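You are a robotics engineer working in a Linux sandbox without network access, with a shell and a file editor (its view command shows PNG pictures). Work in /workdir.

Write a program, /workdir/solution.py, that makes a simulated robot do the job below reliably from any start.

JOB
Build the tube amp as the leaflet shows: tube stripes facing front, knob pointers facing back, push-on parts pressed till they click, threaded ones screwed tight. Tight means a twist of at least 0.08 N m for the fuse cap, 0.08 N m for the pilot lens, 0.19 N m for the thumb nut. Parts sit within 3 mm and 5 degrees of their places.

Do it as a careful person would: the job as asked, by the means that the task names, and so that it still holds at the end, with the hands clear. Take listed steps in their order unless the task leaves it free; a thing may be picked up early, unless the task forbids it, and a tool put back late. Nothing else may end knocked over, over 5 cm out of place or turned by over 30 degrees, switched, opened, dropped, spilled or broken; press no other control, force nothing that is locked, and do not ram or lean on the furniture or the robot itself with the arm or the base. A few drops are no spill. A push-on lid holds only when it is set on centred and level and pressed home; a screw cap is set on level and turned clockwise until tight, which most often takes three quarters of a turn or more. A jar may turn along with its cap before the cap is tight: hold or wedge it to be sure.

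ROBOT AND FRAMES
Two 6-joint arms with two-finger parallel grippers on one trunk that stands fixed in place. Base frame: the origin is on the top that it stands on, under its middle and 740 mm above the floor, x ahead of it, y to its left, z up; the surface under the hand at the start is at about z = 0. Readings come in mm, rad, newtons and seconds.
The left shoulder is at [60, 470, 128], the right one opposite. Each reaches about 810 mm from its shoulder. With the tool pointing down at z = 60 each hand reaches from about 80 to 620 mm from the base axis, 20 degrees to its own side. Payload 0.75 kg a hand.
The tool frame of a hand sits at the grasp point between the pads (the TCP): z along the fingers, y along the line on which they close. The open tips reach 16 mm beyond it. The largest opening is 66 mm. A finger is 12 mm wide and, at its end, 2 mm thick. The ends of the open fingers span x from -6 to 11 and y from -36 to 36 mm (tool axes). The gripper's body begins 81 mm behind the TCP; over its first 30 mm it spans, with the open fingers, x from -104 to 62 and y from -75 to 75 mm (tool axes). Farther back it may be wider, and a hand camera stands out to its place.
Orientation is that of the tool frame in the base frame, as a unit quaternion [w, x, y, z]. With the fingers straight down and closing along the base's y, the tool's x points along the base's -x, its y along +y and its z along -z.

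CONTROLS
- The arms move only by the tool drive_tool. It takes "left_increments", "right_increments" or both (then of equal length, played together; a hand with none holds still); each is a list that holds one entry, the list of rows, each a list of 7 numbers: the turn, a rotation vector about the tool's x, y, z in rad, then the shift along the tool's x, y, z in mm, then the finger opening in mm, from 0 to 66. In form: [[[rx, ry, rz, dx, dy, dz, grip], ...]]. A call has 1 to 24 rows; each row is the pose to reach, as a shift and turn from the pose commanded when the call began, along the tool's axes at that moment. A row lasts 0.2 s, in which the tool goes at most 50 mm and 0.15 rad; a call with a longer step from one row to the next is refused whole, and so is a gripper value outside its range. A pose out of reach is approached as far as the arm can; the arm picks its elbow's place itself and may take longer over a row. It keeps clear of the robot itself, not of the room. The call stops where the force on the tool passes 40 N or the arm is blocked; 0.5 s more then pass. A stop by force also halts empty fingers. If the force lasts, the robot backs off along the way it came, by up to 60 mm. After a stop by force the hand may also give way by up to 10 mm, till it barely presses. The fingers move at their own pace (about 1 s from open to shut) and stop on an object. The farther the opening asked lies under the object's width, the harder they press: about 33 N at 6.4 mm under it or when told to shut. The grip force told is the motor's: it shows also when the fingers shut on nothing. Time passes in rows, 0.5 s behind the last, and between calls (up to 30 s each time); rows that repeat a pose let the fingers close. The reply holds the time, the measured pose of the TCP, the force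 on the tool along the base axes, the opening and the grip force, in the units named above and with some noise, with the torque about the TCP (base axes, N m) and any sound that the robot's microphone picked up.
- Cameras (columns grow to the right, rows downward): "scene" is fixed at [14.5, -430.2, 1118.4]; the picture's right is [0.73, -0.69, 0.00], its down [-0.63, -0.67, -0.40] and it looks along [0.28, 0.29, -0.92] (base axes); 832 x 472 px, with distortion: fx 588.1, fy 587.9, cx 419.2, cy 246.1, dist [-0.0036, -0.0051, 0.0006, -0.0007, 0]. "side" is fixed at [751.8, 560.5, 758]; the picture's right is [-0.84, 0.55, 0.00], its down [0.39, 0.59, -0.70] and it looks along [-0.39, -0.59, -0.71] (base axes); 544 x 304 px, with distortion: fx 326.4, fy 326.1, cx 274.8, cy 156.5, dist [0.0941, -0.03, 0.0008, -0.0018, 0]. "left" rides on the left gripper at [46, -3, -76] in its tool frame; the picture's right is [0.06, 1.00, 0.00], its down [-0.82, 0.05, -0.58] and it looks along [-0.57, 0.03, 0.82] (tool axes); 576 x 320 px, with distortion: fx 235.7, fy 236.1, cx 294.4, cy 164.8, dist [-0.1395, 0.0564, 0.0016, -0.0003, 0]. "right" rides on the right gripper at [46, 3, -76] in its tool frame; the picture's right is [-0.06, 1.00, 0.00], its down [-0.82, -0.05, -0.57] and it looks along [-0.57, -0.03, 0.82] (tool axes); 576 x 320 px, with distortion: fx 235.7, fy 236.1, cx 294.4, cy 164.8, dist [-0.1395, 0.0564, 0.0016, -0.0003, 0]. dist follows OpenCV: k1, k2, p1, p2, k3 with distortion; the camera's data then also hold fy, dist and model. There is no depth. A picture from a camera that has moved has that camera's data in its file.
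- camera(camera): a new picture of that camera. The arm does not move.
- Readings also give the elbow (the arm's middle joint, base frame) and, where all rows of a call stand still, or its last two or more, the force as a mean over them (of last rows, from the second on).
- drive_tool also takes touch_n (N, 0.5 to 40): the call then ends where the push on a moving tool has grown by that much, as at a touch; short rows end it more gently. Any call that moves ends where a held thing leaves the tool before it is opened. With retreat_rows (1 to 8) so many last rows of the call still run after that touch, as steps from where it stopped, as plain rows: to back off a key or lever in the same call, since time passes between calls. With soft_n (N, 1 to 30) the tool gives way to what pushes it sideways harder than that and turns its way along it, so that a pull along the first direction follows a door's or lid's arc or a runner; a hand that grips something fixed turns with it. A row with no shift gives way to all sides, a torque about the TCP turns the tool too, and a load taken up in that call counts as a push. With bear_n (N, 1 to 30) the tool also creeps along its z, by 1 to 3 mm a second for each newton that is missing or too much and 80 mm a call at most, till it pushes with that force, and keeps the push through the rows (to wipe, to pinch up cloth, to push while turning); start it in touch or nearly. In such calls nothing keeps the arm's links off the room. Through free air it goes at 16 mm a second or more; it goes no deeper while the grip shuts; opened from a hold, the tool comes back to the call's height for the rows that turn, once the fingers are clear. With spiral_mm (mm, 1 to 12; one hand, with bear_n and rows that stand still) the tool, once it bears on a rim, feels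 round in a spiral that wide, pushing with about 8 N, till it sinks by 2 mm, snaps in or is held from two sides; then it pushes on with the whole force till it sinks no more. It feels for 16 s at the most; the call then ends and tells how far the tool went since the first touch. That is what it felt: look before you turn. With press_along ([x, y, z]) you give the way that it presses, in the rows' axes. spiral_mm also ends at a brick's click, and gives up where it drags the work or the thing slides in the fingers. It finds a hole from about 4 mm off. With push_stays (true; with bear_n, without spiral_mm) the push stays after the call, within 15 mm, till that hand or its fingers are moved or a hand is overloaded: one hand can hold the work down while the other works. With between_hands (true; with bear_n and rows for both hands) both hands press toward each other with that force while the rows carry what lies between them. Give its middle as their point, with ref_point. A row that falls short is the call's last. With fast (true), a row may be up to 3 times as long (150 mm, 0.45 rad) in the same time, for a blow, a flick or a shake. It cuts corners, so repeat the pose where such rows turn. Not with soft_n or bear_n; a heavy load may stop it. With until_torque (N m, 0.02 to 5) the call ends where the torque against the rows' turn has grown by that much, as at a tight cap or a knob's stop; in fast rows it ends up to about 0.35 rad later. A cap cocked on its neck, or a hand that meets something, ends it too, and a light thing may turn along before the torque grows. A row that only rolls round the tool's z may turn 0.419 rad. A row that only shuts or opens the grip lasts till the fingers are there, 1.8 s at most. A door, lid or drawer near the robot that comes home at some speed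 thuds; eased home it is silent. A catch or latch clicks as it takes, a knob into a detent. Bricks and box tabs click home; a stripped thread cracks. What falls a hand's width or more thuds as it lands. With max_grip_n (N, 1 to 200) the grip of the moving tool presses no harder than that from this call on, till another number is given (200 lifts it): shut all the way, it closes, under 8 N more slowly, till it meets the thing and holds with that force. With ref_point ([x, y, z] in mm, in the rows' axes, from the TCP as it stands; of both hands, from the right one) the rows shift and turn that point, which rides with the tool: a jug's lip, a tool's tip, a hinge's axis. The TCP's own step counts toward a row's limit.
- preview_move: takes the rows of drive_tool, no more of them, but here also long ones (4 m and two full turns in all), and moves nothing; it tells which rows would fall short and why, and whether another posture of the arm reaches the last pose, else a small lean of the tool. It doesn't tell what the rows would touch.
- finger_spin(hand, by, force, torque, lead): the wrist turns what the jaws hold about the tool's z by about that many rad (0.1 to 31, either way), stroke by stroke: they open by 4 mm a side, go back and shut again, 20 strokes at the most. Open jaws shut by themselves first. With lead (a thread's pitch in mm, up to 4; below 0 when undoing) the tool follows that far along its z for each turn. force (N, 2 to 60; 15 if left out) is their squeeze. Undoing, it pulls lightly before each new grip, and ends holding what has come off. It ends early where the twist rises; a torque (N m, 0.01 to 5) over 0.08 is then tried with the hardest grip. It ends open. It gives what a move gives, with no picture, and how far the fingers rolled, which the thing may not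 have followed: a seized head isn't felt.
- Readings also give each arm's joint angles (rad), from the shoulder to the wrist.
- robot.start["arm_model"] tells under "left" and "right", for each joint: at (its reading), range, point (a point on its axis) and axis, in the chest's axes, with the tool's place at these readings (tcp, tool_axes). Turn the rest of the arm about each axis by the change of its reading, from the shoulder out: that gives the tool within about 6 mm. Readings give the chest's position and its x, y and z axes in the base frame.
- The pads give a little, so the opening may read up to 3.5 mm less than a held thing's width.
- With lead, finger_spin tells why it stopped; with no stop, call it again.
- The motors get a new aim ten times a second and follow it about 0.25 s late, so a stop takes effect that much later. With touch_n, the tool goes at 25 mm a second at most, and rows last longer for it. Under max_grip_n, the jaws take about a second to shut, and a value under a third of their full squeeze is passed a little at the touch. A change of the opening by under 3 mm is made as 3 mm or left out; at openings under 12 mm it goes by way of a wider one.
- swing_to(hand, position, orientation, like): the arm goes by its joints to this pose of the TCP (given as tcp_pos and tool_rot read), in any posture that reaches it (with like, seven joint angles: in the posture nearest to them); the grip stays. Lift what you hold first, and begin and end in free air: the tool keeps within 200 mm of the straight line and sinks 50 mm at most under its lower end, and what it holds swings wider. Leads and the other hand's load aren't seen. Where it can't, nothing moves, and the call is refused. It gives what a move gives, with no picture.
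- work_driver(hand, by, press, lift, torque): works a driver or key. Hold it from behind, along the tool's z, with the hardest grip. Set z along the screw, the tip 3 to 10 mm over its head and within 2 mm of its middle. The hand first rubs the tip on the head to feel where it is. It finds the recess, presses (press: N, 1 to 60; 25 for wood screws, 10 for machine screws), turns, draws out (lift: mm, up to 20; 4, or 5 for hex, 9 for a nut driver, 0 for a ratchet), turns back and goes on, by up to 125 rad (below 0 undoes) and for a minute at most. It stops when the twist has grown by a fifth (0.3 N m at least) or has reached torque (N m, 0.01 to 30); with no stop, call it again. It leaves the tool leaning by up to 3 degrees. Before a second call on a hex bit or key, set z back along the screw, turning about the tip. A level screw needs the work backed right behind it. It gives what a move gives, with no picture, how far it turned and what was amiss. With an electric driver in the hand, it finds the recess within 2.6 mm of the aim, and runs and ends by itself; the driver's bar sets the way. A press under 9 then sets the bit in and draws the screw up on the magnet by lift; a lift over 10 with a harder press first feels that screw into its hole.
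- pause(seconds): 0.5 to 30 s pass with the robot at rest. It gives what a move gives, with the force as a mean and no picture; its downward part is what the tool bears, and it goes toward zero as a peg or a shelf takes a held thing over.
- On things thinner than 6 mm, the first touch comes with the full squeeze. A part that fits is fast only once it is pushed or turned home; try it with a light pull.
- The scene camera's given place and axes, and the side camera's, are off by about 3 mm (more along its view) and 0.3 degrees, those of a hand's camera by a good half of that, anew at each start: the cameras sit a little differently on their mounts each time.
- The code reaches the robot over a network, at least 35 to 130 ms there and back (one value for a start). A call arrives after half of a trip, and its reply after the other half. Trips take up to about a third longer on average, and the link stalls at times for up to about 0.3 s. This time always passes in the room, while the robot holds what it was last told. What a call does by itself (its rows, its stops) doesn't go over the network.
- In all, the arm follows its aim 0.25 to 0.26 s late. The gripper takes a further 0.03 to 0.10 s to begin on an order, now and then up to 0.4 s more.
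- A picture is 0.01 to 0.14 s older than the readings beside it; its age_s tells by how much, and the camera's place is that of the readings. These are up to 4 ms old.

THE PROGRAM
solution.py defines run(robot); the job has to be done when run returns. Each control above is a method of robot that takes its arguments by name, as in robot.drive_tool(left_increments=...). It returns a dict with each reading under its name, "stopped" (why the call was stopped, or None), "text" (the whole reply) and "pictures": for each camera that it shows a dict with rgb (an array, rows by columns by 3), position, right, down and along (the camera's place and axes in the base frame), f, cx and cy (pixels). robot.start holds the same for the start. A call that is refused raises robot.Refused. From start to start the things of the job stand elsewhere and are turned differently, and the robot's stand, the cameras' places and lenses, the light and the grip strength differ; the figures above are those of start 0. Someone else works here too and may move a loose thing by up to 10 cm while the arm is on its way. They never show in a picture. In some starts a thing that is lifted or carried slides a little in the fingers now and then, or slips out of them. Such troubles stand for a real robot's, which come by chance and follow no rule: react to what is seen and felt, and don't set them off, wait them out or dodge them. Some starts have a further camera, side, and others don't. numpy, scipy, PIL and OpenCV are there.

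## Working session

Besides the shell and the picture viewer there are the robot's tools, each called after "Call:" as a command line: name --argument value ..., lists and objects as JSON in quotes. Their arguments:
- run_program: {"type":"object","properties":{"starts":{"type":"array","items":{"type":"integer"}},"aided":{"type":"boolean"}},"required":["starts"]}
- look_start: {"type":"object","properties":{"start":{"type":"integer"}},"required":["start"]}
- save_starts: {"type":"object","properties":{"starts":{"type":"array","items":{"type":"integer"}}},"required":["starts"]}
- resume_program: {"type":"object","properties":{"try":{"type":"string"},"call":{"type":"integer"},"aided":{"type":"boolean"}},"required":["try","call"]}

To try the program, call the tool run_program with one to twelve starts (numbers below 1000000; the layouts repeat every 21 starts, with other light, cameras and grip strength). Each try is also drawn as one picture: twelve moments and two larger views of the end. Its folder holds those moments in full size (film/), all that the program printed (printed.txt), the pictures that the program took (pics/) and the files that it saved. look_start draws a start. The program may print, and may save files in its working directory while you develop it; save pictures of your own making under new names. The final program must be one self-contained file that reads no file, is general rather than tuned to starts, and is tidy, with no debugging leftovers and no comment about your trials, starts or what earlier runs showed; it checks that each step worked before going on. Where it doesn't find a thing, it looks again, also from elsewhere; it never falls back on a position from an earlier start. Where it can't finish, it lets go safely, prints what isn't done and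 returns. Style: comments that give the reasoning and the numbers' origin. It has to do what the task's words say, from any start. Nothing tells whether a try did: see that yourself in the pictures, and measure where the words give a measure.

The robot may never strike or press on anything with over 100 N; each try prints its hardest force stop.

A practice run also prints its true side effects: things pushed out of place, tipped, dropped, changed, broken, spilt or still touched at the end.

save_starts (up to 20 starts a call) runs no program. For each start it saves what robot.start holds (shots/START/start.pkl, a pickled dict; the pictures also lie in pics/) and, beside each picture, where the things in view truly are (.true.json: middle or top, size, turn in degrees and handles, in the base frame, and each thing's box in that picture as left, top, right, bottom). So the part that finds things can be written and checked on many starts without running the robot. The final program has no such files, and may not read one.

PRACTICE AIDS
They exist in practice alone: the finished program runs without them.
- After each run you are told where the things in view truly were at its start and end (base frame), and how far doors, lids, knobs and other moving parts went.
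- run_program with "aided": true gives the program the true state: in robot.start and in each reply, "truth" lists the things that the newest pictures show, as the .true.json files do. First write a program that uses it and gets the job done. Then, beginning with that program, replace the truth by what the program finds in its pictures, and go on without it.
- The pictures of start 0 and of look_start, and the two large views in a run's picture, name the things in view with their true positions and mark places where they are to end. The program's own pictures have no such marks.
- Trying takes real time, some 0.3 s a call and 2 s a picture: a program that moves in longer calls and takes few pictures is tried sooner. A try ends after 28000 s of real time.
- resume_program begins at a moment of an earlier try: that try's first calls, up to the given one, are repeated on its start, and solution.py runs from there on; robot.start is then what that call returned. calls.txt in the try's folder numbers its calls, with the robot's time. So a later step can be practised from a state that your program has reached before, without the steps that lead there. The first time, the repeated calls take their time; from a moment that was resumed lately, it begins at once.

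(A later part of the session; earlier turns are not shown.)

```bash
cd /workdir && cat src/f_cell.py
```

```text
# ------------------------------------------------------------------------------------------------
# The work cell: what stands where, and ways through it
# ------------------------------------------------------------------------------------------------

TABLE = box((-150, 900), (-900, 900), (-100, 0))
# The stretch of table that the arms can work on.
FIELD_X, FIELD_Y = (80, 580), (-580, 560)
HALVES = ((10, FIELD_Y[1]), (FIELD_Y[0], -10))  # the left arm's share of it and the right arm's
TALLEST = 110  # no loose part is higher: a tube in its ring reaches 103


def rod(start, end, radius):
    middle = aligned(pose(np.add(start, end) / 2), np.subtract(end, start))
    return Solid(middle, np.array([radius, radius, norm(np.subtract(end, start)) / 2]), True)


class Cell:
    def __init__(self, robot):
        self.robot = robot
        self.arms = [Arm(robot, side) for side in ("left", "right")]
        self.random = np.random.default_rng(1)
        # The scene camera's pole rises from the origin; each arm stands on a foot under its shoulder.
        self.furniture = [TABLE, cylinder(0, 0, (0, 90), 55), rod((0, 0, 50), robot.start["pictures"]["scene"]["position"], 35)]
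        self.furniture += [cylinder(*arm.shoulder[:2], zs, radius) for arm in self.arms for zs, radius in (((0, 25), 110), ((0, 130), 75))]
        self.chassis = Stand(CHASSIS, [CHASSIS_BODY, *CHASSIS_FITTINGS])
        self.boards = [Stand(TUBE_BOARD, [BOARD_BODY, *TUBE_BOARD_FITTINGS]), Stand(KNOB_BOARD, [BOARD_BODY, *KNOB_BOARD_FITTINGS])]
        self.leaflet = Stand(LEAFLET, [LEAFLET_BODY])
        self.seats, self.parts = chassis_seats(self.chassis), []
        self.unseen = [box(FIELD_X, FIELD_Y, (0, STUD_TOP)), box((480, 700), (-660, -170), (0, 300))]  # may hold things not yet found
        self.lost = []  # kind and last place of parts that are yet to be looked for
        self.mistakes = []  # kind and place of what looked like a part only from afar

    def things(self, but=()):
        """The solids of all that stands on the table."""
        return [solid for thing in [self.chassis, *self.boards, self.leaflet, *self.parts] if thing not in but for solid in thing.solids()]

    def solids(self, arm, but=()):
        """All that this arm must keep clear of."""
        other = self.other(arm)
        joints = [place_of(frame) for frame in joint_frames(other.shoulder, other.joints)]
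        links = [rod(joints[1], joints[2], 50), rod(joints[2], joints[4], 50), box((-105, 65), (-78, 78), (-230, TIP)).moved(other.tool)]
        return self.furniture + links + self.things([*but, arm.part])

    def gaps(self, arm, joints, opening, solids, load=None):
        """The least gap between the solids and the arm, its hand and its load (spheres in tool axes)."""
        spheres = hand_spheres(opening) if load is None else np.vstack([hand_spheres(opening), load])
        links, radii = arm_spheres(arm.shoulder, joints)
        return np.minimum(clearance(solids, apply(arm.tool_at(joints), spheres[:, :3]), spheres[:, 3]),
                          clearance(solids, links[..., 4:, :], radii[4:]))

    def route(self, arm, goal):
        """Joint angles, a row apart, on a free way to the goal. Ways grow from both ends, first upward and then
        at random, till two of them can be joined."""
        ends, solids = np.array([arm.joints, goal]), self.solids(arm)
        opening, load = (arm.width, arm.part.load) if arm.part else (max(arm.opening, arm.width), None)
        outline = BODY_SPHERES[:, :3] if load is None else np.vstack([BODY_SPHERES, load])[:, :3]
        end_gaps = [(group, self.gaps(arm, ends, opening, group, load)) for group in (solids, self.unseen)]

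        def leg(start, end):
            """Steps that move no part of the hand by much more than 12 mm."""
            points = apply(arm.tool_at(np.linspace(start, end, 13)), np.vstack([outline, TIP * Z]))
            return np.linspace(start, end, int(norm(np.diff(points, axis=0), axis=-1).max()) + 2)[1:]

        def free(start, end, boldness):
            """The hand strays some 10 mm from a fast path; near the ends it may be as close to things as it is there."""
            path = leg(start, end)
            allowance = 0.2 * (1 - boldness) * norm(place_of(arm.tool_at(path))[:, None] - place_of(arm.tool_at(ends)), axis=-1) - 1.5
            return all(np.all(self.gaps(arm, path, opening, group, load) >= np.minimum((gaps + allowance).min(1), 20 - 10 * boldness))
                       for group, gaps in end_gaps)

        def raised(joints, height):
            """The tool that much higher, or if that is out of reach, the wrist drawn in with its angles kept."""
            out = arm.joints_for(shift(z=height) @ arm.tool_at(joints))
            if joint_slack(out) > 0 and np.abs(out - joints).max() < 0.8:
                return out
            return np.clip(joints + height / 400 * np.array([0, -1, 0, 0, np.cos(joints[3]), 0]), JOINT_LOW, JOINT_HIGH)

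        def stops():
            trees = [[[end]] for end in ends]
            if free(*ends, 0):
                return ends
            for n in range(400):
                tree, others, boldness = trees[n % 2], trees[1 - n % 2], min(n / 150, 1)
                if n < 8:
                    way, stop = tree[-1], raised(tree[-1][-1], 45)
                else:
                    way = tree[self.random.integers(len(tree))]
                    stop = raised(way[-1], self.random.uniform(0, 80)) + self.random.normal(0, self.random.uniform(0.02, 0.4), 6)
                if joint_slack(stop) >= 0 and free(way[-1], stop, boldness):
                    tree.append(way + [stop])
                    for other in sorted(others, key=lambda other: norm(other[-1] - stop))[:4]:
                        if free(stop, other[-1], boldness):
                            return (tree[-1] + other[::-1])[::1 - 2 * (n % 2)]
            raise Trouble(f"no free way for the {arm.side} arm")

        way = stops()
        path = np.vstack([leg(start, end) for start, end in zip(way, way[1:])])
        # Three steps make a row in the open, one near things.
        row = np.cumsum(1 / np.clip(self.gaps(arm, path, opening, solids, load) // 8, 1, 3) + 1e-6).astype(int)
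        return path[np.r_[np.diff(row, prepend=0)[:-1] > 0, True]]

    def travel(self, arm, joints):
        stopped = arm.follow(self.route(arm, joints), rest=1)
        if stopped:
            raise Trouble(f"the {arm.side} arm was stopped on its way: {stopped}")

    def other(self, arm):
        return self.arms[1 - self.arms.index(arm)]

    def park(self, arm):
        """Beside its own foot an arm is out of the other's way and out of the scene camera's view of the table."""
        joints = arm.joints_for(shift(200, np.sign(arm.shoulder[1]) * 560, 300) @ HAND_DOWN)
        if np.abs(joints - arm.joints).max() > 0.15:
            self.travel(arm, joints)

    def viewpoints(self, arm, targets, distances, tilts, count=150):
        """Free postures that aim the hand's camera at one of the targets, from a distance and at an angle from
        straight above within these bounds. Gives their joint angles and camera poses."""
        n, random = 8000, self.random
        about = turn(Z, random.uniform(0, 2 * np.pi, n))
        cameras = about @ turn(Y, rad(random.uniform(*tilts, n))) @ turn(Z, random.uniform(0, 2 * np.pi, n)) @ HAND_DOWN
        aim = cameras[:, :3, :3] @ unit(np.array([0, -0.25, 1]))  # the fingers cover part of the picture's lower half
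        cameras[:, :3, 3] = random.choice(np.reshape(targets, (-1, 3)), n) - aim * random.uniform(*distances, (n, 1))
        joints = arm.joints_for(cameras @ inv(arm.mount))
        keep = np.flatnonzero(joint_slack(joints) > 0.03)[:3 * count]
        if len(keep):
            keep = keep[self.gaps(arm, joints[keep], arm.opening, self.solids(arm) + self.unseen) >= 18][:count]
        return joints[keep], cameras[keep]

    def look_from_best(self, arm, joints, merits):
        """Takes a picture from the posture of the highest merit, less a little for the way there."""
        for i in np.argsort(0.1 * np.abs(joints - arm.joints).max(1) - merits)[:8]:
            try:
                self.travel(arm, joints[i])
                return self.look(arm)
            except Trouble:
                continue
        raise Trouble(f"the {arm.side} arm finds no place to look from")

    def look(self, arm):
        """A picture by the hand's camera. Where it shows the chassis, that tells the arm's errors and
        how far the chassis has slid: a Kalman update of both."""
        view, chassis = arm.picture(), self.chassis
        if arm.part:
            arm.part.move(arm.tool @ arm.part.hold)

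        def seen_through_errors():
            """The twist of the chassis that the picture would show for each error and each slide."""
            lever = carried(place_of(chassis.frame) - place_of(arm.tool @ arm.mount))
            return np.hstack([-lever @ arm.error_slopes(), np.eye(6)]), lever

        slopes, lever = seen_through_errors()
        doubt, unmodelled = block_diag(arm.doubt, chassis.doubt), lever @ VIEW_ERROR @ lever.T
        prior = slopes @ doubt @ slopes.T + unmodelled
        found = fit(view, CHASSIS, chassis.frame, 2 * prior, self.things()[1:])
        # Right fits hit 60 to 90 percent of the marks, wrong ones under 40.
        view.tracked = found is not None and found.hits >= 40 and found.share >= 0.5
        if view.tracked:
            seen, noise = found.alone(chassis.frame, 2 * prior)
            noise += unmodelled + spread((0.25, 0.25, 0.05), 0.15)  # a model error, as for all things
            seen, errors, frame, change = inv(view.frame) @ nudged(chassis.frame, seen), arm.errors, chassis.frame, np.zeros(24)
            for _ in range(2):
                slopes, _ = seen_through_errors()
                gain = doubt @ slopes.T @ inv(slopes @ doubt @ slopes.T + noise)
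                change = gain @ (twist_between(chassis.frame, arm.tool @ arm.mount @ seen) + slopes @ change)
                arm.errors, chassis.frame = errors + change[:18], nudged(frame, change[18:])
            doubt = (np.eye(24) - gain @ slopes) @ doubt
            arm.doubt, chassis.doubt = doubt[:18, :18], doubt[18:, 18:]
            arm.locate(view)
            for part in self.parts:
                if part is arm.part:
                    part.move(arm.tool @ part.hold)
                elif part.seat:
                    part.move(chassis.frame @ inv(frame) @ part.frame)
        return view

    def slid(self):
        """Allows for the chassis having slid a little under a push."""
        self.chassis.doubt = self.chassis.doubt + spread((0, 0, 0.15), (0.4, 0.4, 0))

    def calibrate(self, arm):
        """Looks at the chassis from the postures that tell most about the arm's errors. Gives the views."""
        targets = apply(self.chassis.frame, grid((-120, 120), (-70, 40), 10).reshape(-1, 3) + PLATE * Z)
        joints, _ = self.viewpoints(arm, targets, (170, 300), (0, 50))
        views = []
        while sum(view.tracked for view in views) < 7:  # after seven the next view is foreseen within 0.5 mm
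            if len(views) > 14:
                raise Trouble(f"the {arm.side} camera does not make out the chassis")
            news = [np.linalg.slogdet(np.eye(6) + inv(4 * VIEW_ERROR) @ slopes @ arm.doubt @ slopes.T)[1]
                    for slopes in map(arm.error_slopes, joints)]
            views.append(self.look_from_best(arm, joints, 0.4 * np.array(news)))
            joints = joints[np.abs(joints - arm.joints).max(1) > 0.15]
        return views

    def survey(self, arm, xs, ys, times=3):
        """Takes pictures till the table within these bounds has been seen so many times from near, as far as the arm can."""
        def sighted(camera):
            """Marks the points that lie in the picture's upper part or between the fingers."""
            x, y, z = np.moveaxis((points - camera[..., None, :3, 3]) @ camera[..., :3, :3], -1, 0)
            steep = camera[..., None, 2, 3] > 0.62 * np.sqrt(x * x + y * y + z * z)
            return steep & (z < 380) & (y > -0.62 * z) & (np.abs(x) < 1.1 * z) & ((y < -0.12 * z) | (y < 0.6 * z) & (np.abs(x) < 0.25 * z))

        points = self.places(xs, ys)[::5, ::5].reshape(-1, 3)
        points = points[clearance(self.obstacles(self.parts), points[:, None] + 10 * Z, 0) > 0]
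        joints, cameras = self.viewpoints(arm, points, (210, 310), (0, 35), 300)
        sights, views = sighted(cameras), []
        wanted = times * sights.any(0).astype(float)
        while len(views) < 5 * times and len(joints) and (wanted > 0).mean() > 0.04:
            merits = (sights * wanted ** 2).sum(1)
            views.append(self.look_from_best(arm, joints, 3 * merits / merits.max()))
            wanted = np.maximum(wanted - sighted(views[-1].frame), 0)
            fresh = norm(place_of(cameras) - views[-1].eye, axis=1) > 70
            joints, cameras, sights = joints[fresh], cameras[fresh], sights[fresh]
        return views

    def scene_views(self):
        for arm in self.arms:
            self.park(arm)
        return [View(self.robot.camera(camera="scene")["pictures"]["scene"], "scene")]

    def get_to_know(self):
        """Finds chassis and boards in the scene camera's picture, learns the arms' errors and finds the parts."""
        scene = self.scene_views()
        self.chassis.search(scene, (180, 480), (-200, 120))
        self.chassis.doubt = np.zeros((6, 6))  # it defines the world till it is touched
        self.boards[0].search(scene, (240, 440), (140, 360))
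        self.boards[1].search(scene, (240, 440), (-480, -280))
        self.unseen[0] = box(FIELD_X, FIELD_Y, (0, TALLEST))
        views = []
        for arm, ys in zip(self.arms, HALVES):
            fresh = self.calibrate(arm) + self.survey(arm, FIELD_X, ys)
            self.park(arm)
            for view in fresh:
                arm.locate(view)
            views += fresh
        self.leaflet.search([view for view in views if view.eye[1] < -150], (460, 580), (-480, -340), (-16, 17))
        self.find_parts(views, FIELD_X, FIELD_Y)
        self.unseen = []

    def follow_stands(self):
        """Finds out by the scene camera whether someone has moved the chassis or a board, with all that is on it."""
        scene = self.scene_views()
        for stand in (self.chassis, *self.boards):
            (x, y, _), yaw, moved = place_of(stand.frame), np.degrees(yaw_of(stand.frame)), Stand(stand.shape, stand.body)
            stayed = moved.search(scene, (x - 4, x + 4), (y - 4, y + 4), (yaw, yaw + 1))
            if moved.search(scene, (x - 112, x + 112), (y - 112, y + 112), (yaw - 40, yaw + 41)) > 1.3 * stayed:
                for part in self.parts:
                    if stand.solids()[0].distance(part.core * [1, 1, 0] + Z) < 0:
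                        part.move(moved.frame @ inv(stand.frame) @ part.frame)
                stand.frame, stand.doubt = moved.frame, moved.doubt

    def missing(self, kind):
        return kind.count - sum(part.kind is kind for part in self.parts)

    def look_for(self, kind, place=None):
        """Surveys the table till no part of this kind is missing: first round the place where one was last seen."""
        areas = [(FIELD_X, FIELD_Y)]
        if place is not None:  # it may have been moved by 100 mm, or have rolled
            areas.insert(0, (np.clip(place[0] + [-130, 130], *FIELD_X), np.clip(place[1] + [-130, 130], *FIELD_Y)))
        for xs, ys in areas:
            views, known = [], self.unseen
            self.unseen = known + [box(xs, ys, (0, TALLEST))]
            try:
                for arm, half in zip(self.arms, HALVES):
                    if np.ptp(np.clip(ys, *half)) > 10:
                        self.park(self.other(arm))
                        views += self.survey(arm, xs, np.clip(ys, *half))
            finally:
                self.unseen = known
            self.find_parts(views, xs, ys)
            if not self.missing(kind):
                return

    def places(self, xs, ys):
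        """A grid of the places within these bounds on which something may rest."""
        places = grid(xs, ys, 4)
        for stand in (*self.boards, self.chassis):
            body = stand.solids()[0]
            places[body.distance(places + Z) < 0, 2] = 2 * body.half[2]
        return places

    def rings(self, kind):
        """The seats in which the boards hold parts of this kind."""
        tubes, knobs = self.boards
        rings = {"small tube": (tubes, SMALL_RINGS, 10.5, 6), "power tube": (tubes, BIG_RINGS, 10, 14), "rectifier": (tubes, BIG_RINGS, 10, 14),
                 "fuse cap": (knobs, [FUSE_RING], 8.7, 21), "pilot lens": (knobs, [LENS_RING], 9, 7), "guard": (knobs, [(0, -60)], 20, 0)}
        board, places, height, depth = rings.get(kind.name, (None, [], 0, 0))
        return [Seat(kind, board, shift(*at, height), (depth,) * (depth > 0)) for at in places]

    def sockets(self, kind):
        """All seats in which a loose part of this kind may stand."""
        return self.rings(kind) + [seat for seat in self.seats if seat.kind is kind and not seat.fast]

    def obstacles(self, but=()):
        """The solids in which no part can be: all but the tops that it may rest on."""
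        fittings = [solid for board in self.boards for solid in board.solids()[1:]]
        return self.furniture[1:] + fittings + self.things([*but, *self.boards])

    def find_parts(self, views, xs, ys):
        """Adds the parts that are missing from the list, as far as these views show them within the bounds."""
        for stand in (*self.boards, self.leaflet):
            for view in views:
                if norm(view.eye - place_of(stand.frame)) < 450:
                    stand.refine(view, self.things([stand]))
        places = self.places(xs, ys)
        weights = view_weights(views, places + 15 * Z, self.things())
        for kind in KINDS.values():
            homes = [seat.frame for seat in self.sockets(kind) if seat.part or seat not in self.seats]
            found = seek(kind, views, places, weights, self.obstacles(), homes, self.random) if self.missing(kind) else []
            # What has proved a mistake before is tried again only for want of anything better.
            found = [(score * 0.6 ** sum(kind is mistaken and norm(place - apply(frame, [kind.core * Z])) < 12 for mistaken, place in self.mistakes), frame)
                     for score, frame in found]
            for score, frame in sorted(found, key=lambda find: -find[0]):
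                if self.missing(kind) and score > 0.2 and kind.fits_among([solid for part in self.parts for solid in part.solids()], frame, 5):
                    self.parts.append(Part(kind, frame))

    def look_closely(self, arm, part, earlier):
        """A picture of the part from near, from another side than the earlier ones and so that its ends and mark show."""
        joints, cameras = self.viewpoints(arm, part.core, (125, 190), (0, 66))
        eyes, others = place_of(cameras), [solid for solid in self.things([part]) if solid.half.min() > 5]

        def hidden(points, eyes):
            return np.array([np.any([solid.hides(points, eye, 3) for solid in others], 0) for eye in eyes], bool).reshape(len(eyes), len(points))

        def mark_shown(eyes):
            """For each eye and each spin of the part: whether the mark would show."""
            frames = part.frame @ turn(Z, rad(np.arange(0, 360, 15)))
            middles = apply(frames, [part.kind.shape.mark[:, :3].mean(0)])[:, 0]
            return part.kind.shape.shows_mark(apply(inv(frames), eyes), 0.45).T & ~hidden(middles, eyes) & (middles[:, 2] > part.core[2] - 45)

        sights = unit(eyes - part.core)
        apart = np.min([angle_between(sights, view.eye - part.core) for view in earlier] + [np.full(len(eyes), rad(55))], 0)
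        slant = np.abs(np.sin(2 * angle_between(sights, axis_of(part.frame))))
        covered = hidden(apply(part.frame, np.r_[part.kind.spheres[:, :3], [part.kind.core * Z]]), eyes).mean(1)
        merits = 2 * apart + slant - 4 * covered - norm(eyes - part.core, axis=1) / 150
        if isinstance(part.shape, Marked):
            merits += 1.5 * mark_shown(eyes)[:, 0]
        elif part.kind.marked:
            merits += 6 * (mark_shown(eyes) & ~mark_shown(np.reshape([view.eye for view in earlier], (-1, 3))).any(0)).mean(1)
        return self.look_from_best(arm, joints, merits)

    def nearest_arm(self, point):
        return min(self.arms, key=lambda arm: norm(point - arm.shoulder))

    def inspect(self, part):
        """Takes close pictures till the part's pose is beyond doubt. Drops it from the list if it isn't there."""
        kind, arm, views = part.kind, self.nearest_arm(part.core), []
        self.park(self.other(arm))
        while len(views) < 5:
            views.append(self.look_closely(arm, part, views))
            if len(views) < 2:
                continue
            places, others = self.places(*(part.core[:2, None] + [-8, 8])), self.things([part])
            found = seek(kind, views, places, view_weights(views, places + 15 * Z, others), self.obstacles([part]), [part.frame], self.random)
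            score, frame = found[0]
            rival = max([other for other, way in found if axis_of(way) @ axis_of(frame) < 0.5], default=0)
            part.frame, part.doubt, part.shape = frame, spread(4, 2), kind.shape
            shares = [part.refine(view, others) for view in views]
            mark = part.find_mark(views, others) if kind.marked else 1
            part.log = (len(views), score, rival, shares, mark)
            if kind.marked and part.oriented:
                for view in views:
                    part.refine(view, others)
            if len(views) > 2 and score < 0.35 or score > 0.45 and part.oriented and (score > rival + 0.05 or len(views) > 3):
                break
        if score < 0.42:
            self.mistakes.append((kind, part.core))
            self.unseen += part.solids() if score > 0.25 else []  # something may be there all the same
            self.lose(part)
            raise Trouble(f"the {kind.name} is not where it seemed to be")
        part.straighten()

    def lose(self, part):
        self.parts.remove(part)
        self.lost.append((part.kind, part.core))
```

```bash
cd /workdir && cat src/g_plan.py src/h_hands.py
```

```text
# ------------------------------------------------------------------------------------------------
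# Choosing arm and grasp, and a place to set a part down on where no one grasp will do
# ------------------------------------------------------------------------------------------------

HOVER = 14.0  # how far a part or the finger tips stay above what they are to meet, till a picture has been taken


@dataclass
class Move:
    cost: float
    arm: Arm
    grasp: np.ndarray  # the tool's pose in the part's frame
    seat: Seat
    spin: np.ndarray  # the part's pose in the seat's frame
    stroke: float = 0.0  # how far the hand can then turn it clockwise


def rise_for(kind, frame, tools):
    """How far the open hand must go up for its tips to clear a part in this pose."""
    top = (apply(frame, kind.spheres[:, :3])[:, 2] + kind.spheres[:, 3]).max()
    return top + HOVER - (place_of(tools) + TIP * axis_of(tools))[..., 2]


def strokes(costs):
    """For each grasp: through how many spins the hand can turn on clockwise."""
    free, steps = np.isfinite(costs), 0
    for step in range(1, costs.shape[-1]):
        free = free & np.isfinite(np.roll(costs, step, -1))
        steps = steps + free
    return steps


def links(first, second):
    """The cost of one grasp in two poses, by the part's spin in the second: spins x arms x grips x grasp's spins."""
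    return np.array([first + np.roll(second, -spin, -1) for spin in range(first.shape[-1])])


class Planner:
    def __init__(self, cell):
        self.cell = cell

    def costs(self, part, frame, depth=0.0, wanted=True):
        """What each grasp of the part in this pose costs, by arm, grip and spin. The cost is infinite where an arm
        can't come straight down to it, and grows with the hand's tilt and near things and joint limits."""
        cell, kind = self.cell, part.kind
        tools = frame @ kind.grasps
        tilt, slant = angle_between(axis_of(tools), -Z), np.abs(tools[..., 2, 1])
        costs, solids = np.full((2, *tilt.shape), np.inf), cell.furniture + cell.things([part])
        for arm, cost, chosen in zip(cell.arms, costs, np.broadcast_to(wanted & (tilt < rad(68)) & (slant < 0.55), costs.shape)):
            heights = np.array([0, 0.3, 1])[:, None] * np.maximum(rise_for(kind, frame, tools[chosen]), depth + HOVER)
            joints = arm.joints_for(shift(z=heights) @ tools[chosen])
            slack, gap = joint_slack(joints).min(0), np.zeros(chosen.sum())
            free = (slack > 0) & (np.ptp(joints, axis=0).max(-1) < 1)
            for stage in joints[::-1]:
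                gap[free] = cell.gaps(arm, stage[free], kind.opening, solids)
                free &= gap > 1
            cost[chosen] = np.where(free, 0.5 * (tilt[chosen] / rad(45)) ** 2 + (slant[chosen] / 0.35) ** 2
                                    + np.maximum(1 - gap / 6, 0) ** 2 + np.maximum(1 - slack / 0.2, 0) ** 2, np.inf)
        return costs

    def seat_costs(self, part, seat, frame):
        """The costs in a socket count double, and a thread wants long strokes. Also gives those, in rad."""
        costs = 2 * self.costs(part, frame, seat.depth * (part.seat is None))
        # A camera that looks along a long part's axis sees neither its lower end nor how it leans.
        sights = apply(part.kind.grasps, [place_of(self.cell.arms[0].mount)])[..., 0, :]
        costs += (part.kind.height > 30) * 1.5 * np.maximum(1 - np.hypot(sights[..., 0], sights[..., 1]) / 60, 0)
        turns = strokes(costs) * 2 * np.pi / part.kind.spins
        return costs + (seat.torque > 0) * 2 / (turns + 0.05), turns

    def best(self, part, costs, seat, spins, turns=None):
        """The cheapest move among the links with these spins."""
        kind, costs = part.kind, costs[spins]
        costs = costs + self.cell.random.uniform(0, 0.05, costs.shape)  # so that a second try differs from the first
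        spin, arm, grip, around = np.unravel_index(costs.argmin(), costs.shape)
        stroke = 0 if turns is None else turns[arm, grip, (around + spins[spin]) % kind.spins]
        return Move(costs.min(), self.cell.arms[arm], kind.grasps[grip, around], seat, kind.spun(spins[spin]), stroke)

    def stopovers(self, part, lying):
        """Free places for setting the part down, upright or lying."""
        cell, kind, others = self.cell, part.kind, self.cell.obstacles([part])
        rings = [] if lying else [ring for ring in cell.rings(kind) if kind.fits_among(others, ring.frame, 1)]
        if not lying and kind.sections[0][2] < kind.sections[0][1]:  # it doesn't stand safely on its stem
            return rings
        places = cell.places(FIELD_X, FIELD_Y)
        reach = np.ones((int(kind.size / 2) + 3,) * 2)
        flat = cv2.erode(places[..., 2], reach) == cv2.dilate(places[..., 2], reach)
        places = places[::4, ::4][(flat & (places[..., 2] < PLATE))[::4, ::4]]
        room = np.min([solid.distance(places + 15 * Z) for solid in others], 0)
        out = np.array([norm(places - arm.shoulder, axis=1) for arm in cell.arms])
        merits = np.where((room > kind.size * lying + 30) & (out.min(0) > 250), np.minimum(room, 90) - out.max(0) / 10, -np.inf)
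        frames = []
        while np.isfinite(merits).any() and len(frames) < (36 if lying else 10):
            place = places[merits.argmax()]
            merits[norm(places - place, axis=1) < 80] = -np.inf
            rest = turn(Z, rad(np.arange(0, 360, 60) + 30 * (len(frames) % 12 > 0))) @ turn(Y, np.pi / 2) if lying else np.eye(4)[None]
            frames += list(pose(place + kind.rest_height(lying * np.pi / 2) * Z) @ rest @ shift(z=-kind.core))
        return rings + [Seat(kind, None, frame) for frame in frames]

    def plan(self, part, seat):
        """The next move: to the seat if a good grasp fits both ends, else to where the part can be taken anew."""
        kind, spins = part.kind, np.arange(part.kind.spins)
        # Grasps are tabled from a spin at which the fingers close level; a marked part's seat is spun alike.
        level = turn(Z, np.arctan2(-part.frame[2, 1], -part.frame[2, 0]) * (abs(part.frame[2, 2]) < 0.98))
        here = self.costs(part, part.frame @ level)
        if np.isinf(here).all():
            raise Wedged(f"the fingers find no room at the {kind.name}")
        there, turns = self.seat_costs(part, seat, seat.frame @ level)
        move = self.best(part, links(here, there), seat, spins[:1] if kind.marked else spins, turns)
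        move.cost = move.cost if part.oriented else np.inf

        wanted = np.isfinite(here + np.zeros_like(there)).any(-1, keepdims=True) | np.isfinite(there).any(-1, keepdims=True)
        for lying, enough in ((False, 3.0), (True, 8.0)):
            for stop in self.stopovers(part, lying) if move.cost > enough else ():
                between = self.costs(part, stop.frame, stop.depth, wanted)
                onward = links(there, between).min((1, 2, 3))
                if not part.oriented:  # the mark must come round to the other side
                    onward = 4 + (stop.frame @ kind.spun(spins))[:, :3, 1] @ (part.frame @ level)[:3, 1] + 10 * lying
                # Where two moves won't do either, at least the part should get more upright.
                onward = np.minimum(onward if kind.marked else np.full(kind.spins, onward.min()), 20 + 5 * lying + self.cell.random.uniform())
                way = self.best(part, links(here, between) + 1.5 + onward[:, None, None, None], stop, spins)
                move = min(move, way, key=lambda option: option.cost)
        if np.isinf(move.cost):
            raise Trouble(f"no way is found to bring the {kind.name} to its place")
        move.grasp, move.spin = level @ move.grasp, (level if move.seat is seat else np.eye(4)) @ move.spin @ inv(level)
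        return move

    def plan_stroke(self, part):
        """The grasp from which a threaded part can best be turned on."""
        costs, turns = self.seat_costs(part, part.seat, part.frame)
        move = self.best(part, costs[None], part.seat, [0], turns)
        if np.isinf(move.cost):
            raise Trouble(f"no arm can turn the {part.kind.name}")
        return move


# ------------------------------------------------------------------------------------------------
# Handling the parts
# ------------------------------------------------------------------------------------------------

# Twists in N m. A running thread takes under 0.05. Once the part meets its seat the twist grows by 0.8 a radian,
# and the fingers slip from about 0.3 on, which makes the hand wander and shove the chassis.
SEATED_TWIST, TIGHT_TWIST = 0.11, 0.21
LEAD = 0.17  # mm that a thread advances per radian


class Fitter:
    def __init__(self, robot):
        self.cell = Cell(robot)
        self.planner = Planner(self.cell)

    def move_to(self, arm, tool, **options):
        stopped = arm.glide(tool, **options)
        if stopped:
            raise Trouble(f"the {arm.side} arm was stopped: {stopped}")

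    def sight(self, part, view, degrees, mm, frame=None):
        """Corrects the part's pose as this hand's camera sees it, first within these bounds, then within wider ones."""
        doubt = part.doubt
        for wider in (1, 4):
            part.doubt = doubt
            part.loosen(wider * np.array(degrees), wider * np.array(mm), frame)
            share = part.refine(view, self.cell.things([part]), VIEW_ERROR)
            if share and share >= 0.5:
                return True
        part.doubt = doubt
        return False

    def grip(self, part, move):
        """Goes over the part, looks at it once more, comes straight down and shuts the fingers on it."""
        cell, arm, kind = self.cell, move.arm, part.kind
        cell.park(cell.other(arm))
        arm.opening, tool = kind.opening, part.frame @ move.grasp
        cell.travel(arm, arm.joints_for(shift(z=rise_for(kind, part.frame, tool)) @ tool))
        if not self.sight(part, cell.look(arm), 1, (1.5, 1.5, 0.5)):
            raise Trouble(f"the {kind.name} does not show under the hand")
        part.straighten()
        tool = part.frame @ move.grasp
        self.move_to(arm, shift(z=HOVER / 2 + rise_for(kind, part.frame, tool) - HOVER) @ tool)
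        self.move_to(arm, tool, step=8, rest=1)
        arm.settle(tool, across=1.5, upright=1.5)
        before = arm.tool
        arm.set_fingers(0)
        if not -4.5 < arm.width - kind.width < 4:  # the pads give by up to 3.5 mm
            self.open_and_rise(arm, part)
            raise Trouble(f"the fingers missed the {kind.name}")
        # The fingers centre the part between them and turn it square to their faces.
        hold = inv((before + arm.tool) / 2) @ part.frame
        hold = aligned(pose(place_of(hold), rotation(rotation_vector(hold[:3, :3]))), axis_of(hold) * [1, 0, 1])
        middle = apply(hold, [place_of(move.grasp @ shift(PAD, 0, 8)) * [not kind.round, 0, 1]])[0]
        arm.part, part.hold = part, shift(y=-middle[1]) @ hold
        part.frame, part.doubt = arm.tool @ part.hold, np.zeros((6, 6))
        part.loosen((0.3, 1, 0.3), (0.5, 0.3, 0.5), arm.tool @ shift(PAD, 0, 8))
        part.loosen((0, 0, 3), 0, part.frame)

    def open_and_rise(self, arm, part):
        arm.set_fingers(max(part.kind.opening, arm.width + 8))
        if arm.part:
            part.move(arm.tool @ part.hold)
        arm.part = part.hold = None
        self.move_to(arm, shift(z=max(rise_for(part.kind, part.frame, arm.tool), 0)) @ arm.tool, step=10, rest=1)

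    def check_hold(self, arm):
        """Looks at the held part and at what is under it. The part may have slid or swung, but only along the pads."""
        part = arm.part
        if arm.width < part.kind.width - 8:
            raise Trouble(f"the {part.kind.name} has slipped out of the fingers")
        seen = self.sight(part, self.cell.look(arm), (0.2, 0.7, 0.2), (0.4, 0.2, 0.4), arm.tool @ shift(PAD, 0, 8))
        part.hold = inv(arm.tool) @ part.frame
        return seen

    def pick(self, part, move):
        """Takes the part and lifts it out of what it stands in."""
        self.grip(part, move)
        stood_in = [seat for seat in self.cell.sockets(part.kind) if seat.holds(part)]
        origin = stood_in[0] if stood_in else Seat(part.kind, None, part.frame)
        part.seat, part.way_back = None, Move(0, move.arm, move.grasp, origin, turn(Z, yaw_of(inv(origin.frame) @ part.frame)))
        self.move_to(move.arm, shift(z=max(origin.depth, 6) + HOVER) @ move.arm.tool, step=6)

    def set_in(self, part, move):
        """Carries the part over its seat, aims by the camera and lowers it in."""
        cell, arm, seat = self.cell, move.arm, move.seat

        def tool(height):
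            """The tool's pose for the part to be this high above home."""
            return shift(z=height) @ seat.frame @ move.spin @ inv(part.hold)

        def height():
            return place_of(arm.tool @ part.hold - seat.frame)[2]

        cell.travel(arm, arm.joints_for(tool(seat.depth + HOVER)))
        self.check_hold(arm)
        if not seat.depth:
            self.move_to(arm, tool(4), step=6)
            self.move_to(arm, tool(-1.5), step=2, rest=1)
            return
        point = place_of(part.hold)
        for attempt in range(3):
            for rim, goal in zip(seat.rims, [rim + 3 for rim in seat.rims[1:]] + [seat.play]):
                arm.settle(tool(rim + 3), point, 2, 2)
                self.check_hold(arm)
                arm.settle(tool(rim + 3), point)
                # First only a little way in, so that the part bears lightly if it meets the rim.
                self.move_to(arm, tool(max(rim - 4, goal)), step=1.5, rest=1)
                if height() > max(rim - 2.5, goal + 1.5):
                    arm.follow([arm.joints_for(tool(rim - 1))], rest=2, force=6, point=point, pace=5)
                if height() > max(rim - 2, goal + 1.5):
                    arm.feel_for_hole(2 + attempt)
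                if height() > max(rim - 2, goal + 1.5):
                    break
                if height() > goal + 1:
                    self.move_to(arm, tool(goal), step=3, rest=1)
            else:
                arm.follow([arm.joints_for(tool(seat.play - 1))], rest=2, force=6, point=point, pace=5)
                if height() < seat.play + 1.5:
                    return
            arm.relax()
            self.move_to(arm, shift(z=seat.depth + 5 - height()) @ arm.tool, step=4)
        raise Trouble(f"the {part.kind.name} does not go into its place")

    def press(self, arm, tool, point):
        """Pushes straight down, harder and harder, till there is a click. Says whether there was one."""
        clicks, joints = arm.clicks, arm.joints_for(tool)
        for force in (16, 23, 30, 38, 48):
            arm.follow([joints], rest=3, force=force, point=point, pace=5 if force < 32 else 40)
            if arm.clicks > clicks or place_of(arm.tool - tool)[2] < -5:
                break
        arm.relax()
        return arm.clicks > clicks

    def stroke(self, arm, part, angle, twist, step=0.12):
        """Turns the held part clockwise about its seat's axis, as far as the arm can. Says whether the twist stopped it."""
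        axis = pose(place_of(part.seat.frame))
        angles = np.linspace(0, angle, int(abs(angle) / step) + 2)[1:]
        path = arm.joints_for(axis @ shift(z=-LEAD * angles) @ turn(Z, -angles) @ inv(axis) @ arm.tool)
        path = path[np.cumprod(joint_slack(path) > -0.06) > 0]
        stopped = len(path) and arm.follow(path, rest=2, force=4, point=place_of(part.hold), until_torque=twist)
        if stopped and "torque" not in stopped:
            raise Trouble(f"the {arm.side} arm was stopped: {stopped}")
        if not stopped:
            arm.relax()
        return bool(stopped)
```

```bash
cd /workdir && cat src/i_job.py; cat go.sh x/dev.py x/cfg.py x/r.py build.py
```

```text
# ------------------------------------------------------------------------------------------------
# The job
# ------------------------------------------------------------------------------------------------

TRIES = 7  # for each step


class Job(Fitter):
    def __init__(self, robot):
        super().__init__(robot)
        self.seats = self.cell.seats

    def loose_part(self, seat):
        """The part that stands loose in the seat, or else the one of its kind that is easiest to take."""
        cell, kind = self.cell, seat.kind
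        taken = [other.part for other in self.seats if other.fast]
        if not any(part.kind is kind and part not in taken for part in cell.parts):
            cell.look_for(kind)
        loose = [part for part in cell.parts if part.kind is kind and part not in taken]
        if not loose:
            raise Trouble(f"no {kind.name} is to be seen")
        return min(loose, key=lambda part: (not seat.holds(part), self.planner.costs(part, part.frame).min()))

    def bring(self, seat):
        """Brings a part to the seat, by way of other places if need be, and holds it there. Gives the last move."""
        part = self.loose_part(seat)
        for _ in range(4):
            self.cell.inspect(part)
            move = self.planner.plan(part, seat)
            self.pick(part, move)
            move.arm.clicks = 0
            self.set_in(part, move)
            if move.seat is seat:
                seat.part, part.seat = part, seat
                return move
            self.open_and_rise(move.arm, part)
            part.loosen(4, 3)
        raise Trouble(f"the {part.kind.name} does not come to its place")

    def check_seated(self, seat, arm):
        """Looks at the part that the hand has just let go of. Gives how high it is above home, or None if it doesn't show."""
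        part = seat.part
        self.cell.slid()
        view, offset = self.cell.look(arm), inv(seat.frame) @ part.frame
        part.frame = seat.frame @ shift(z=np.clip(offset[2, 3], 0, seat.play)) @ turn(Z, yaw_of(offset))
        part.doubt = np.zeros((6, 6))
        if not self.sight(part, view, (0.5, 0.5, 3), (0.4, 0.4, 1.5), part.frame):
            return None
        return place_of(part.frame - seat.frame)[2]

    def push_on(self, seat):
        move = self.bring(seat)
        arm, part = move.arm, seat.part
        # The guard only lies on its posts; all else clicks, some parts already while they are set in.
        clicked = arm.clicks or seat.play and self.press(arm, seat.frame @ move.spin @ inv(part.hold), place_of(part.hold))
        self.open_and_rise(arm, part)
        height = self.check_seated(seat, arm)
        if not clicked and (seat.play or height is None or height > 2.5):
            raise Trouble(f"the {part.kind.name} has not gone home")
        if part.kind.marked and abs(yaw_of(inv(seat.frame) @ part.frame)) > rad(4.5):
            raise Trouble(f"the {part.kind.name} faces the wrong way")

    def screw_in(self, seat):
        if not (seat.part and seat.part.seat):
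            move = self.bring(seat)
            self.stroke(move.arm, seat.part, move.stroke, TIGHT_TWIST)  # till the thread has caught, the part would lean when let go
            self.open_and_rise(move.arm, seat.part)
        part, slips = seat.part, 0
        for _ in range(45):  # a nut takes 38 rad, and far from the arm a stroke is short
            offset = inv(seat.frame) @ part.frame
            part.frame = seat.frame @ shift(z=np.clip(offset[2, 3], 0, seat.play)) @ turn(Z, yaw_of(offset))
            move = self.planner.plan_stroke(part)
            self.grip(part, move)
            seated = self.stroke(move.arm, part, move.stroke, SEATED_TWIST)
            # A stop takes the load off, so that a second, slow twist starts from nothing and proves the tightness.
            tight = seated and self.stroke(move.arm, part, 0.6, TIGHT_TWIST, 0.04)
            self.open_and_rise(move.arm, part)
            self.cell.slid()
            if tight:
                height = self.check_seated(seat, move.arm)
                if height is None or height < 2.5:
                    return
                # Tight while still high: the thread is crossed.
                self.grip(part, move)
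                self.stroke(move.arm, part, -1.5, 1)
                self.open_and_rise(move.arm, part)
        raise Trouble(f"the {part.kind.name} does not get tight")

    def fill(self, seat):
        (self.screw_in if seat.torque else self.push_on)(seat)
        seat.part.frame, seat.fast = seat.frame, True

    def empty_hands(self):
        """Puts back what a hand holds, unless it stands in its seat or is gone."""
        for arm in self.cell.arms:
            part = arm.part
            if part:
                arm.relax()
                part.move(arm.tool @ part.hold)
            if part and arm.width < part.kind.width - 8:
                arm.part = part.hold = part.seat = None
                self.cell.lose(part)
            elif part:
                if not part.seat:
                    self.move_to(arm, shift(z=HOVER) @ arm.tool, step=6)
                    self.set_in(part, part.way_back)
                self.open_and_rise(arm, part)

    def recover(self, seat):
        """After a trouble: frees the hands and makes sure of where things are."""
        cell = self.cell
        self.empty_hands()
        cell.follow_stands()
        while cell.lost:
            cell.look_for(*cell.lost.pop())
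        part = seat.part
        if part in cell.parts and part.seat:
            part.seat = None
            cell.inspect(part)
            if seat.torque and seat.holds(part) and axis_of(part.frame)[2] > np.cos(rad(8)):
                part.seat = seat

    def persist(self, step, remedy):
        for attempt in range(TRIES):
            try:
                if attempt:
                    remedy()
                return step()
            except (Trouble, self.cell.robot.Refused) as trouble:
                print(f"Trouble: {trouble}.")
        raise Trouble("the tries are used up")

    def build(self):
        self.persist(self.cell.get_to_know, self.empty_hands)
        for seat in self.seats:
            self.persist(lambda: self.fill(seat), lambda: self.recover(seat))

    def withdraw(self):
        """Lets go and takes the arms away, as far as that can be done."""
        try:
            self.empty_hands()
        except (Trouble, self.cell.robot.Refused):
            for arm in self.cell.arms:
                if arm.part:
                    arm.glide(shift(z=-60) @ arm.tool, step=4, touch_n=8)
                    self.open_and_rise(arm, arm.part)
        for arm in self.cell.arms:
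            self.cell.park(arm)


def run(robot):
    job = Job(robot)
    for stage in (job.build, job.withdraw):
        try:
            stage()
        except (Trouble, robot.Refused) as trouble:
            print(f"Stopped: {trouble}.")
    left = [seat.kind.name for seat in job.seats if not seat.fast]
    print("Not done: " + ", ".join(left) if left else "The amp is built.")
#!/bin/bash
# go.sh "RESUME" "TODO" [extra]
printf "\nRESUME=$1\nTODO=$2\n" > x/cfg.py; python3 build.py x/dev.py x/cfg.py x/r.py $3


# ---- development wrapper: logs pictures, calls and state
import pickle,time,sys,os,json,traceback,builtins
np.set_printoptions(precision=1,suppress=True,linewidth=220)
LOG=[];MOT=[];SNAP=[];TR=open('trace.txt','w') if __name__!='core' else sys.stdout;DEV={}
TNAMES={'tube shield':'shield','filter capacitor':'capacitor','power tube':'power tube','rectifier tube':'rectifier','small tube':'small tube','amp knob':'knob','tube guard':'guard'}
def trace(*a): print(f"[{DEV['robot'].n}]",*a,file=TR,flush=True)
def things(r):
    t=r.get('truth');return t if isinstance(t,list) or t is None else t['things']
def extra(r):
    L=[l for l in r['text'].split('\n') if not l.startswith(('left_','right_','time','chest','truth','stops so')) and 'joints allow' not in l]
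    return ' | '.join(l[:300].split('; the commanded')[0] for l in L if l.strip())
def stack(): return '>'.join(f.name for f in traceback.extract_stack() if f.filename==stack.__code__.co_filename and f.name not in('stack','call','run','wrapped','drive','follow','glide','<lambda>','run0','<module>','logged_look'))
class Logged:
    def __init__(s,robot): s.r=robot;s.start=robot.start;s.n=0;s.last=robot.start;s.truth=things(robot.start);DEV['robot']=s
    def __getattr__(s,name):
        f=getattr(s.r,name)
        if name=='Refused': return f
        def call(**kw):
            r=f(**kw);s.n+=1;s.truth=things(r) or s.truth
            if name!='camera':
                s.last=r;h='left' if 'left_increments' in kw else 'right';o={k:(np.round(v,2).tolist() if isinstance(v,list) else v) for k,v in kw.items() if 'increments' not in k}
                a=DEV['cell'].arms[h=='right'] if 'cell' in DEV else None;rows=kw.get(h+'_increments',[[]])[0]
                q=r[h+'_tool_rot'];MOT.append(dict(n=s.n,h=h,rows=rows,o=o,name=name,r={k:r[k] for k in r if k.startswith(h) or k in('stopped','time')},tag=stack(),text=extra(r)))
                q=r[h+'_tool_rot'];R=Rotation.from_quat([*q[1:],q[0]]).as_matrix();T=a.tool_at(solve_joints(a.shoulder,pose(r[h+'_tcp_pos'],R))) if a else np.eye(4)
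                if a and a.__dict__.get('errors') is not None and DEV['cell'].chassis.frame is not None: T=inv(DEV['cell'].chassis.frame)@T
                trace('   ',h[0],'>'.join(stack().split('>')[-2:]),len(rows),o or '',f"t{r['time']:.0f} p{place_of(T)} w{r[h+'_width']} F{np.array(r[h+'_ft_force'])} Tz{np.dot(r[h+'_wrist_torque'],R[:,2]):.2f}/{r[h+'_wrist_torque'][2]:.2f}",extra(r))
            return r
        return call
def state(c):
    j=DEV.get('job');S=j.seats if j else []
    return dict(call=DEV['robot'].n,arms=[{k:np.copy(getattr(a,k)) for k in('errors','doubt','friction','opening','command')} for a in c.arms],
      stands=[(s.frame,s.doubt) for s in(c.chassis,*c.boards,c.leaflet)],unseen=bool(c.unseen),mistakes=[(k.name,p) for k,p in c.mistakes],fast=[s.fast for s in S],
      parts=[dict(kind=p.kind.name,frame=p.frame,doubt=p.doubt.copy(),hold=p.hold,seat=S.index(p.seat) if p.seat else None,marked=isinstance(p.shape,Marked)) for p in c.parts])
def restore(j,st):
    c=j.cell
    for a,d in zip(c.arms,st['arms']):
        for k in('errors','doubt','friction','opening'): v=d[k];setattr(a,k,v if v.ndim else float(v))
        a.command=a.joints+a.friction-SAG
    for s,(f,d) in zip((c.chassis,*c.boards,c.leaflet),st['stands']): s.frame,s.doubt=f,d
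    c.parts=[];c.unseen=[]
    for s,f in zip(j.seats,st.get('fast',[])): s.fast=f
    for d in st['parts']:
        p=Part(KINDS[d['kind']],d['frame']);p.doubt=d['doubt'];c.parts.append(p)
        if d['marked']: p.shape=Marked(p.kind.shape)
        if d['seat'] is not None: p.seat=j.seats[d['seat']];p.seat.part=p
    c.mistakes=[(KINDS[k],p) for k,p in st.get('mistakes',[])]
def begin(robot,resume=None):
    """resume=(try folder, call): the state saved at that call"""
    robot=Logged(robot)
    if resume:
        now=robot.start;robot.start=pickle.load(open(f"/workdir/shots/{int(resume[0].split('start')[1])%21}/start.pkl",'rb'))
        d=pickle.load(open(f'/workdir/runs/{resume[0]}/log.pkl','rb'));robot.start=dict(robot.start,**d['start']);robot.n=resume[1]
    j=Job(robot)
    if resume:
        r=robot.pause(seconds=0.5)
        for a in j.cell.arms: a.note(r)
        restore(j,[s for s in d['log']+d['snap'] if s['call']==resume[1]][-1]);SNAP.extend(s for s in d['snap'] if s['call']<=resume[1])
    return j
def snap(j): SNAP.append(state(j.cell));dump()
_jinit=Job.__init__
def _j(j,robot): _jinit(j,robot);DEV['job']=j
Job.__init__=_j
def where(p,s):
    f=inv(s.frame)@p.frame;return f"rel{place_of(f)} tilt{np.degrees(angle_between(axis_of(f),Z)):.1f} yaw{np.degrees(yaw_of(f)):.0f}"
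def wrap_method(cls,name,after):
    f=getattr(cls,name)
    def wrapped(self,*a,**k):
        try: r=f(self,*a,**k)
        except Trouble as e: trace(name.upper(),'TROUBLE',e);raise
        try: trace(name.upper(),after(self,r,*a,**k))
        except Exception as e: trace('devbug',repr(e))
        return r
    setattr(cls,name,wrapped)
def tilt_of(T): return round(np.degrees(angle_between(axis_of(T),-Z)))
wrap_method(Cell,'inspect',lambda c,r,p:f"{describe(p)} {[np.round(np.array(x,float)*100).tolist() for x in p.log]} {truth_of(p)}")
wrap_method(Planner,'plan',lambda s,m,p,seat:f"{p.kind.name} {m.arm.side} cost {m.cost:.1f} tilt {tilt_of(p.frame@m.grasp)}/{tilt_of(m.seat.frame@m.spin@m.grasp)} at {apply(m.grasp,[[PAD,0,7.5]])[0]} to {'seat' if m.seat is seat else place_of(m.seat.frame)} stroke {m.stroke:.1f}")
wrap_method(Planner,'plan_stroke',lambda s,m,p:f"{m.arm.side} cost {m.cost:.1f} tilt {tilt_of(m.grasp)} stroke {m.stroke:.1f}")
wrap_method(Fitter,'sight',lambda s,r,p,v,*a:f"{r} {getattr(p,'share',0) or 0:.2f} moved {getattr(p,'moved',0)} {where(p,p.seat) if p.seat else ''} {truth_of(p)}")
_refine=Thing.refine
def _r(t,*a,**k):
    f=t.frame;t.share=_refine(t,*a,**k);d=twist_between(f,t.frame);t.moved=np.r_[np.degrees(d[:3]),d[3:]];return t.share
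Thing.refine=_r
_look=Cell.look
def logged_look(c,arm):
    v=_look(c,arm);LOG.append(dict(state(c),side=arm.side,frame=v.frame,vdoubt=v.doubt,joints=v.joints,tracked=v.tracked,width=arm.width,tool=arm.tool,tag=stack(),truth=DEV['robot'].truth))
    trace('  look',arm.side[0],'tracked' if v.tracked else '');return v
Cell.look=logged_look
_init=Cell.__init__
def _i(c,robot): _init(c,robot);DEV['cell']=c
Cell.__init__=_i
def truth_of(p,frame=None):
    c=DEV['cell'];T=DEV['robot'].truth
    if not T: return ''
    DEV['tc']=tc=([t for t in T if t['name']=='amp chassis'] or [DEV.get('tc')])[0]
    if tc is None: return ''
    g=c.chassis.frame@inv(shift(*tc['centre'][:2])@turn(Z,rad(tc['yaw']))@shift(0,1));f=inv(g)@(p.frame if frame is None else frame)
    mid=apply(f,[[0,0,p.kind.height/2]])[0];ts=sorted([t for t in T if TNAMES.get(t['name'])==p.kind.name],key=lambda t:norm(mid-t['centre']))
    if not ts or norm(mid-ts[0]['centre'])>60: return ''
    t=ts[0];return f"TRUE-est {t['centre']-mid} tilt {t['tilt']}/{np.degrees(angle_between(axis_of(f),Z)):.0f}"+(f" yaw {np.degrees(wrap(rad(t['yaw'])-yaw_of(f))):.0f}" if p.kind.marked or not p.kind.round else '')
def describe(p): return f"{p.kind.name}@{p.core.round()} ax{(axis_of(p.frame)*100).round()}"
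def dump(): pickle.dump(dict(log=LOG,mot=MOT,snap=SNAP,start={k:x if k!='pictures' else {n:{a:b for a,b in p.items() if a!='rgb'} for n,p in x.items()} for k,x in DEV['robot'].start.items()}),open('log.pkl','wb'))
def held(arm):
    p=arm.part;f=arm.tool@p.hold;return f
def rel(f,s): f=inv(s.frame)@f;return f"rel{place_of(f)} tilt{np.degrees(angle_between(axis_of(f),Z)):.1f} yaw{np.degrees(yaw_of(f)):.0f}"
wrap_method(Fitter,'set_in',lambda s,r,p,m:rel(held(m.arm),m.seat))
wrap_method(Fitter,'press',lambda s,r,a,*k:f"{r} "+(rel(held(a),a.part.seat) if a.part else ''))
wrap_method(Fitter,'stroke',lambda s,r,a,p,*k:f"{r} "+rel(held(a),p.seat))

RESUME=None
TODO=None
_fill=Job.fill
def _f(j,s):
    i=j.seats.index(s);trace('SEAT',i,s.kind.name)
    try: _fill(j,s)
    except Trouble as e: trace('FILL TROUBLE',e);raise
    DONE.append(f"{i}@{DEV['robot'].n}");snap(j)
Job.fill=_f;DONE=[]
_print=print
def print(*a,**k):
    if k: return _print(*a,**k)
    _print(f"[{DEV['robot'].n}]",*[str(x)[:150] for x in a]);trace('PRINT',*a)
wrap_method(Job,'check_seated',lambda j,r,s,a:f"{r and round(r,1)} {where(s.part,s)} {truth_of(s.part)}")
wrap_method(Cell,'find_parts',lambda c,r,*a:'missing '+str([k.name for k in KINDS.values() if c.missing(k)]))
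def run(robot):
    j=begin(robot,RESUME);c=j.cell;t0=time.process_time();w0=time.time()
    try:
        if not RESUME: j.persist(c.get_to_know,j.empty_hands);snap(j);DONE.append(f"known@{DEV['robot'].n}")
        for i in TODO or range(19):
            s=j.seats[i]
            if not s.fast: j.persist(lambda:j.fill(s),lambda:j.recover(s))
    except Trouble as e: print('GAVE UP',e)
    except Exception as e: _print('CRASH',repr(e),[(f.name,f.lineno) for f in traceback.extract_tb(e.__traceback__)][-4:])
    try: j.withdraw()
    except Exception as e: _print('withdraw',repr(e))
    dump();_print(DONE[-1:],len(DONE),f'cpu {time.process_time()-t0:.0f} wall {time.time()-w0:.0f}');trace('DONE',*DONE)
import sys,glob,re
def core():
    return ''.join(open(f).read() for f in sorted(glob.glob('/workdir/src/*.py')))
if __name__=='__main__':
    s=core()
    open('/workdir/core.py','w').write(s)
    for extra in sys.argv[1:]: s+='\n'+open(extra).read()
    open('/workdir/solution.py','w').write(s.rstrip()+'\n')
    compile(s,'solution.py','exec'); print(len(s.splitlines()),'lines')
```

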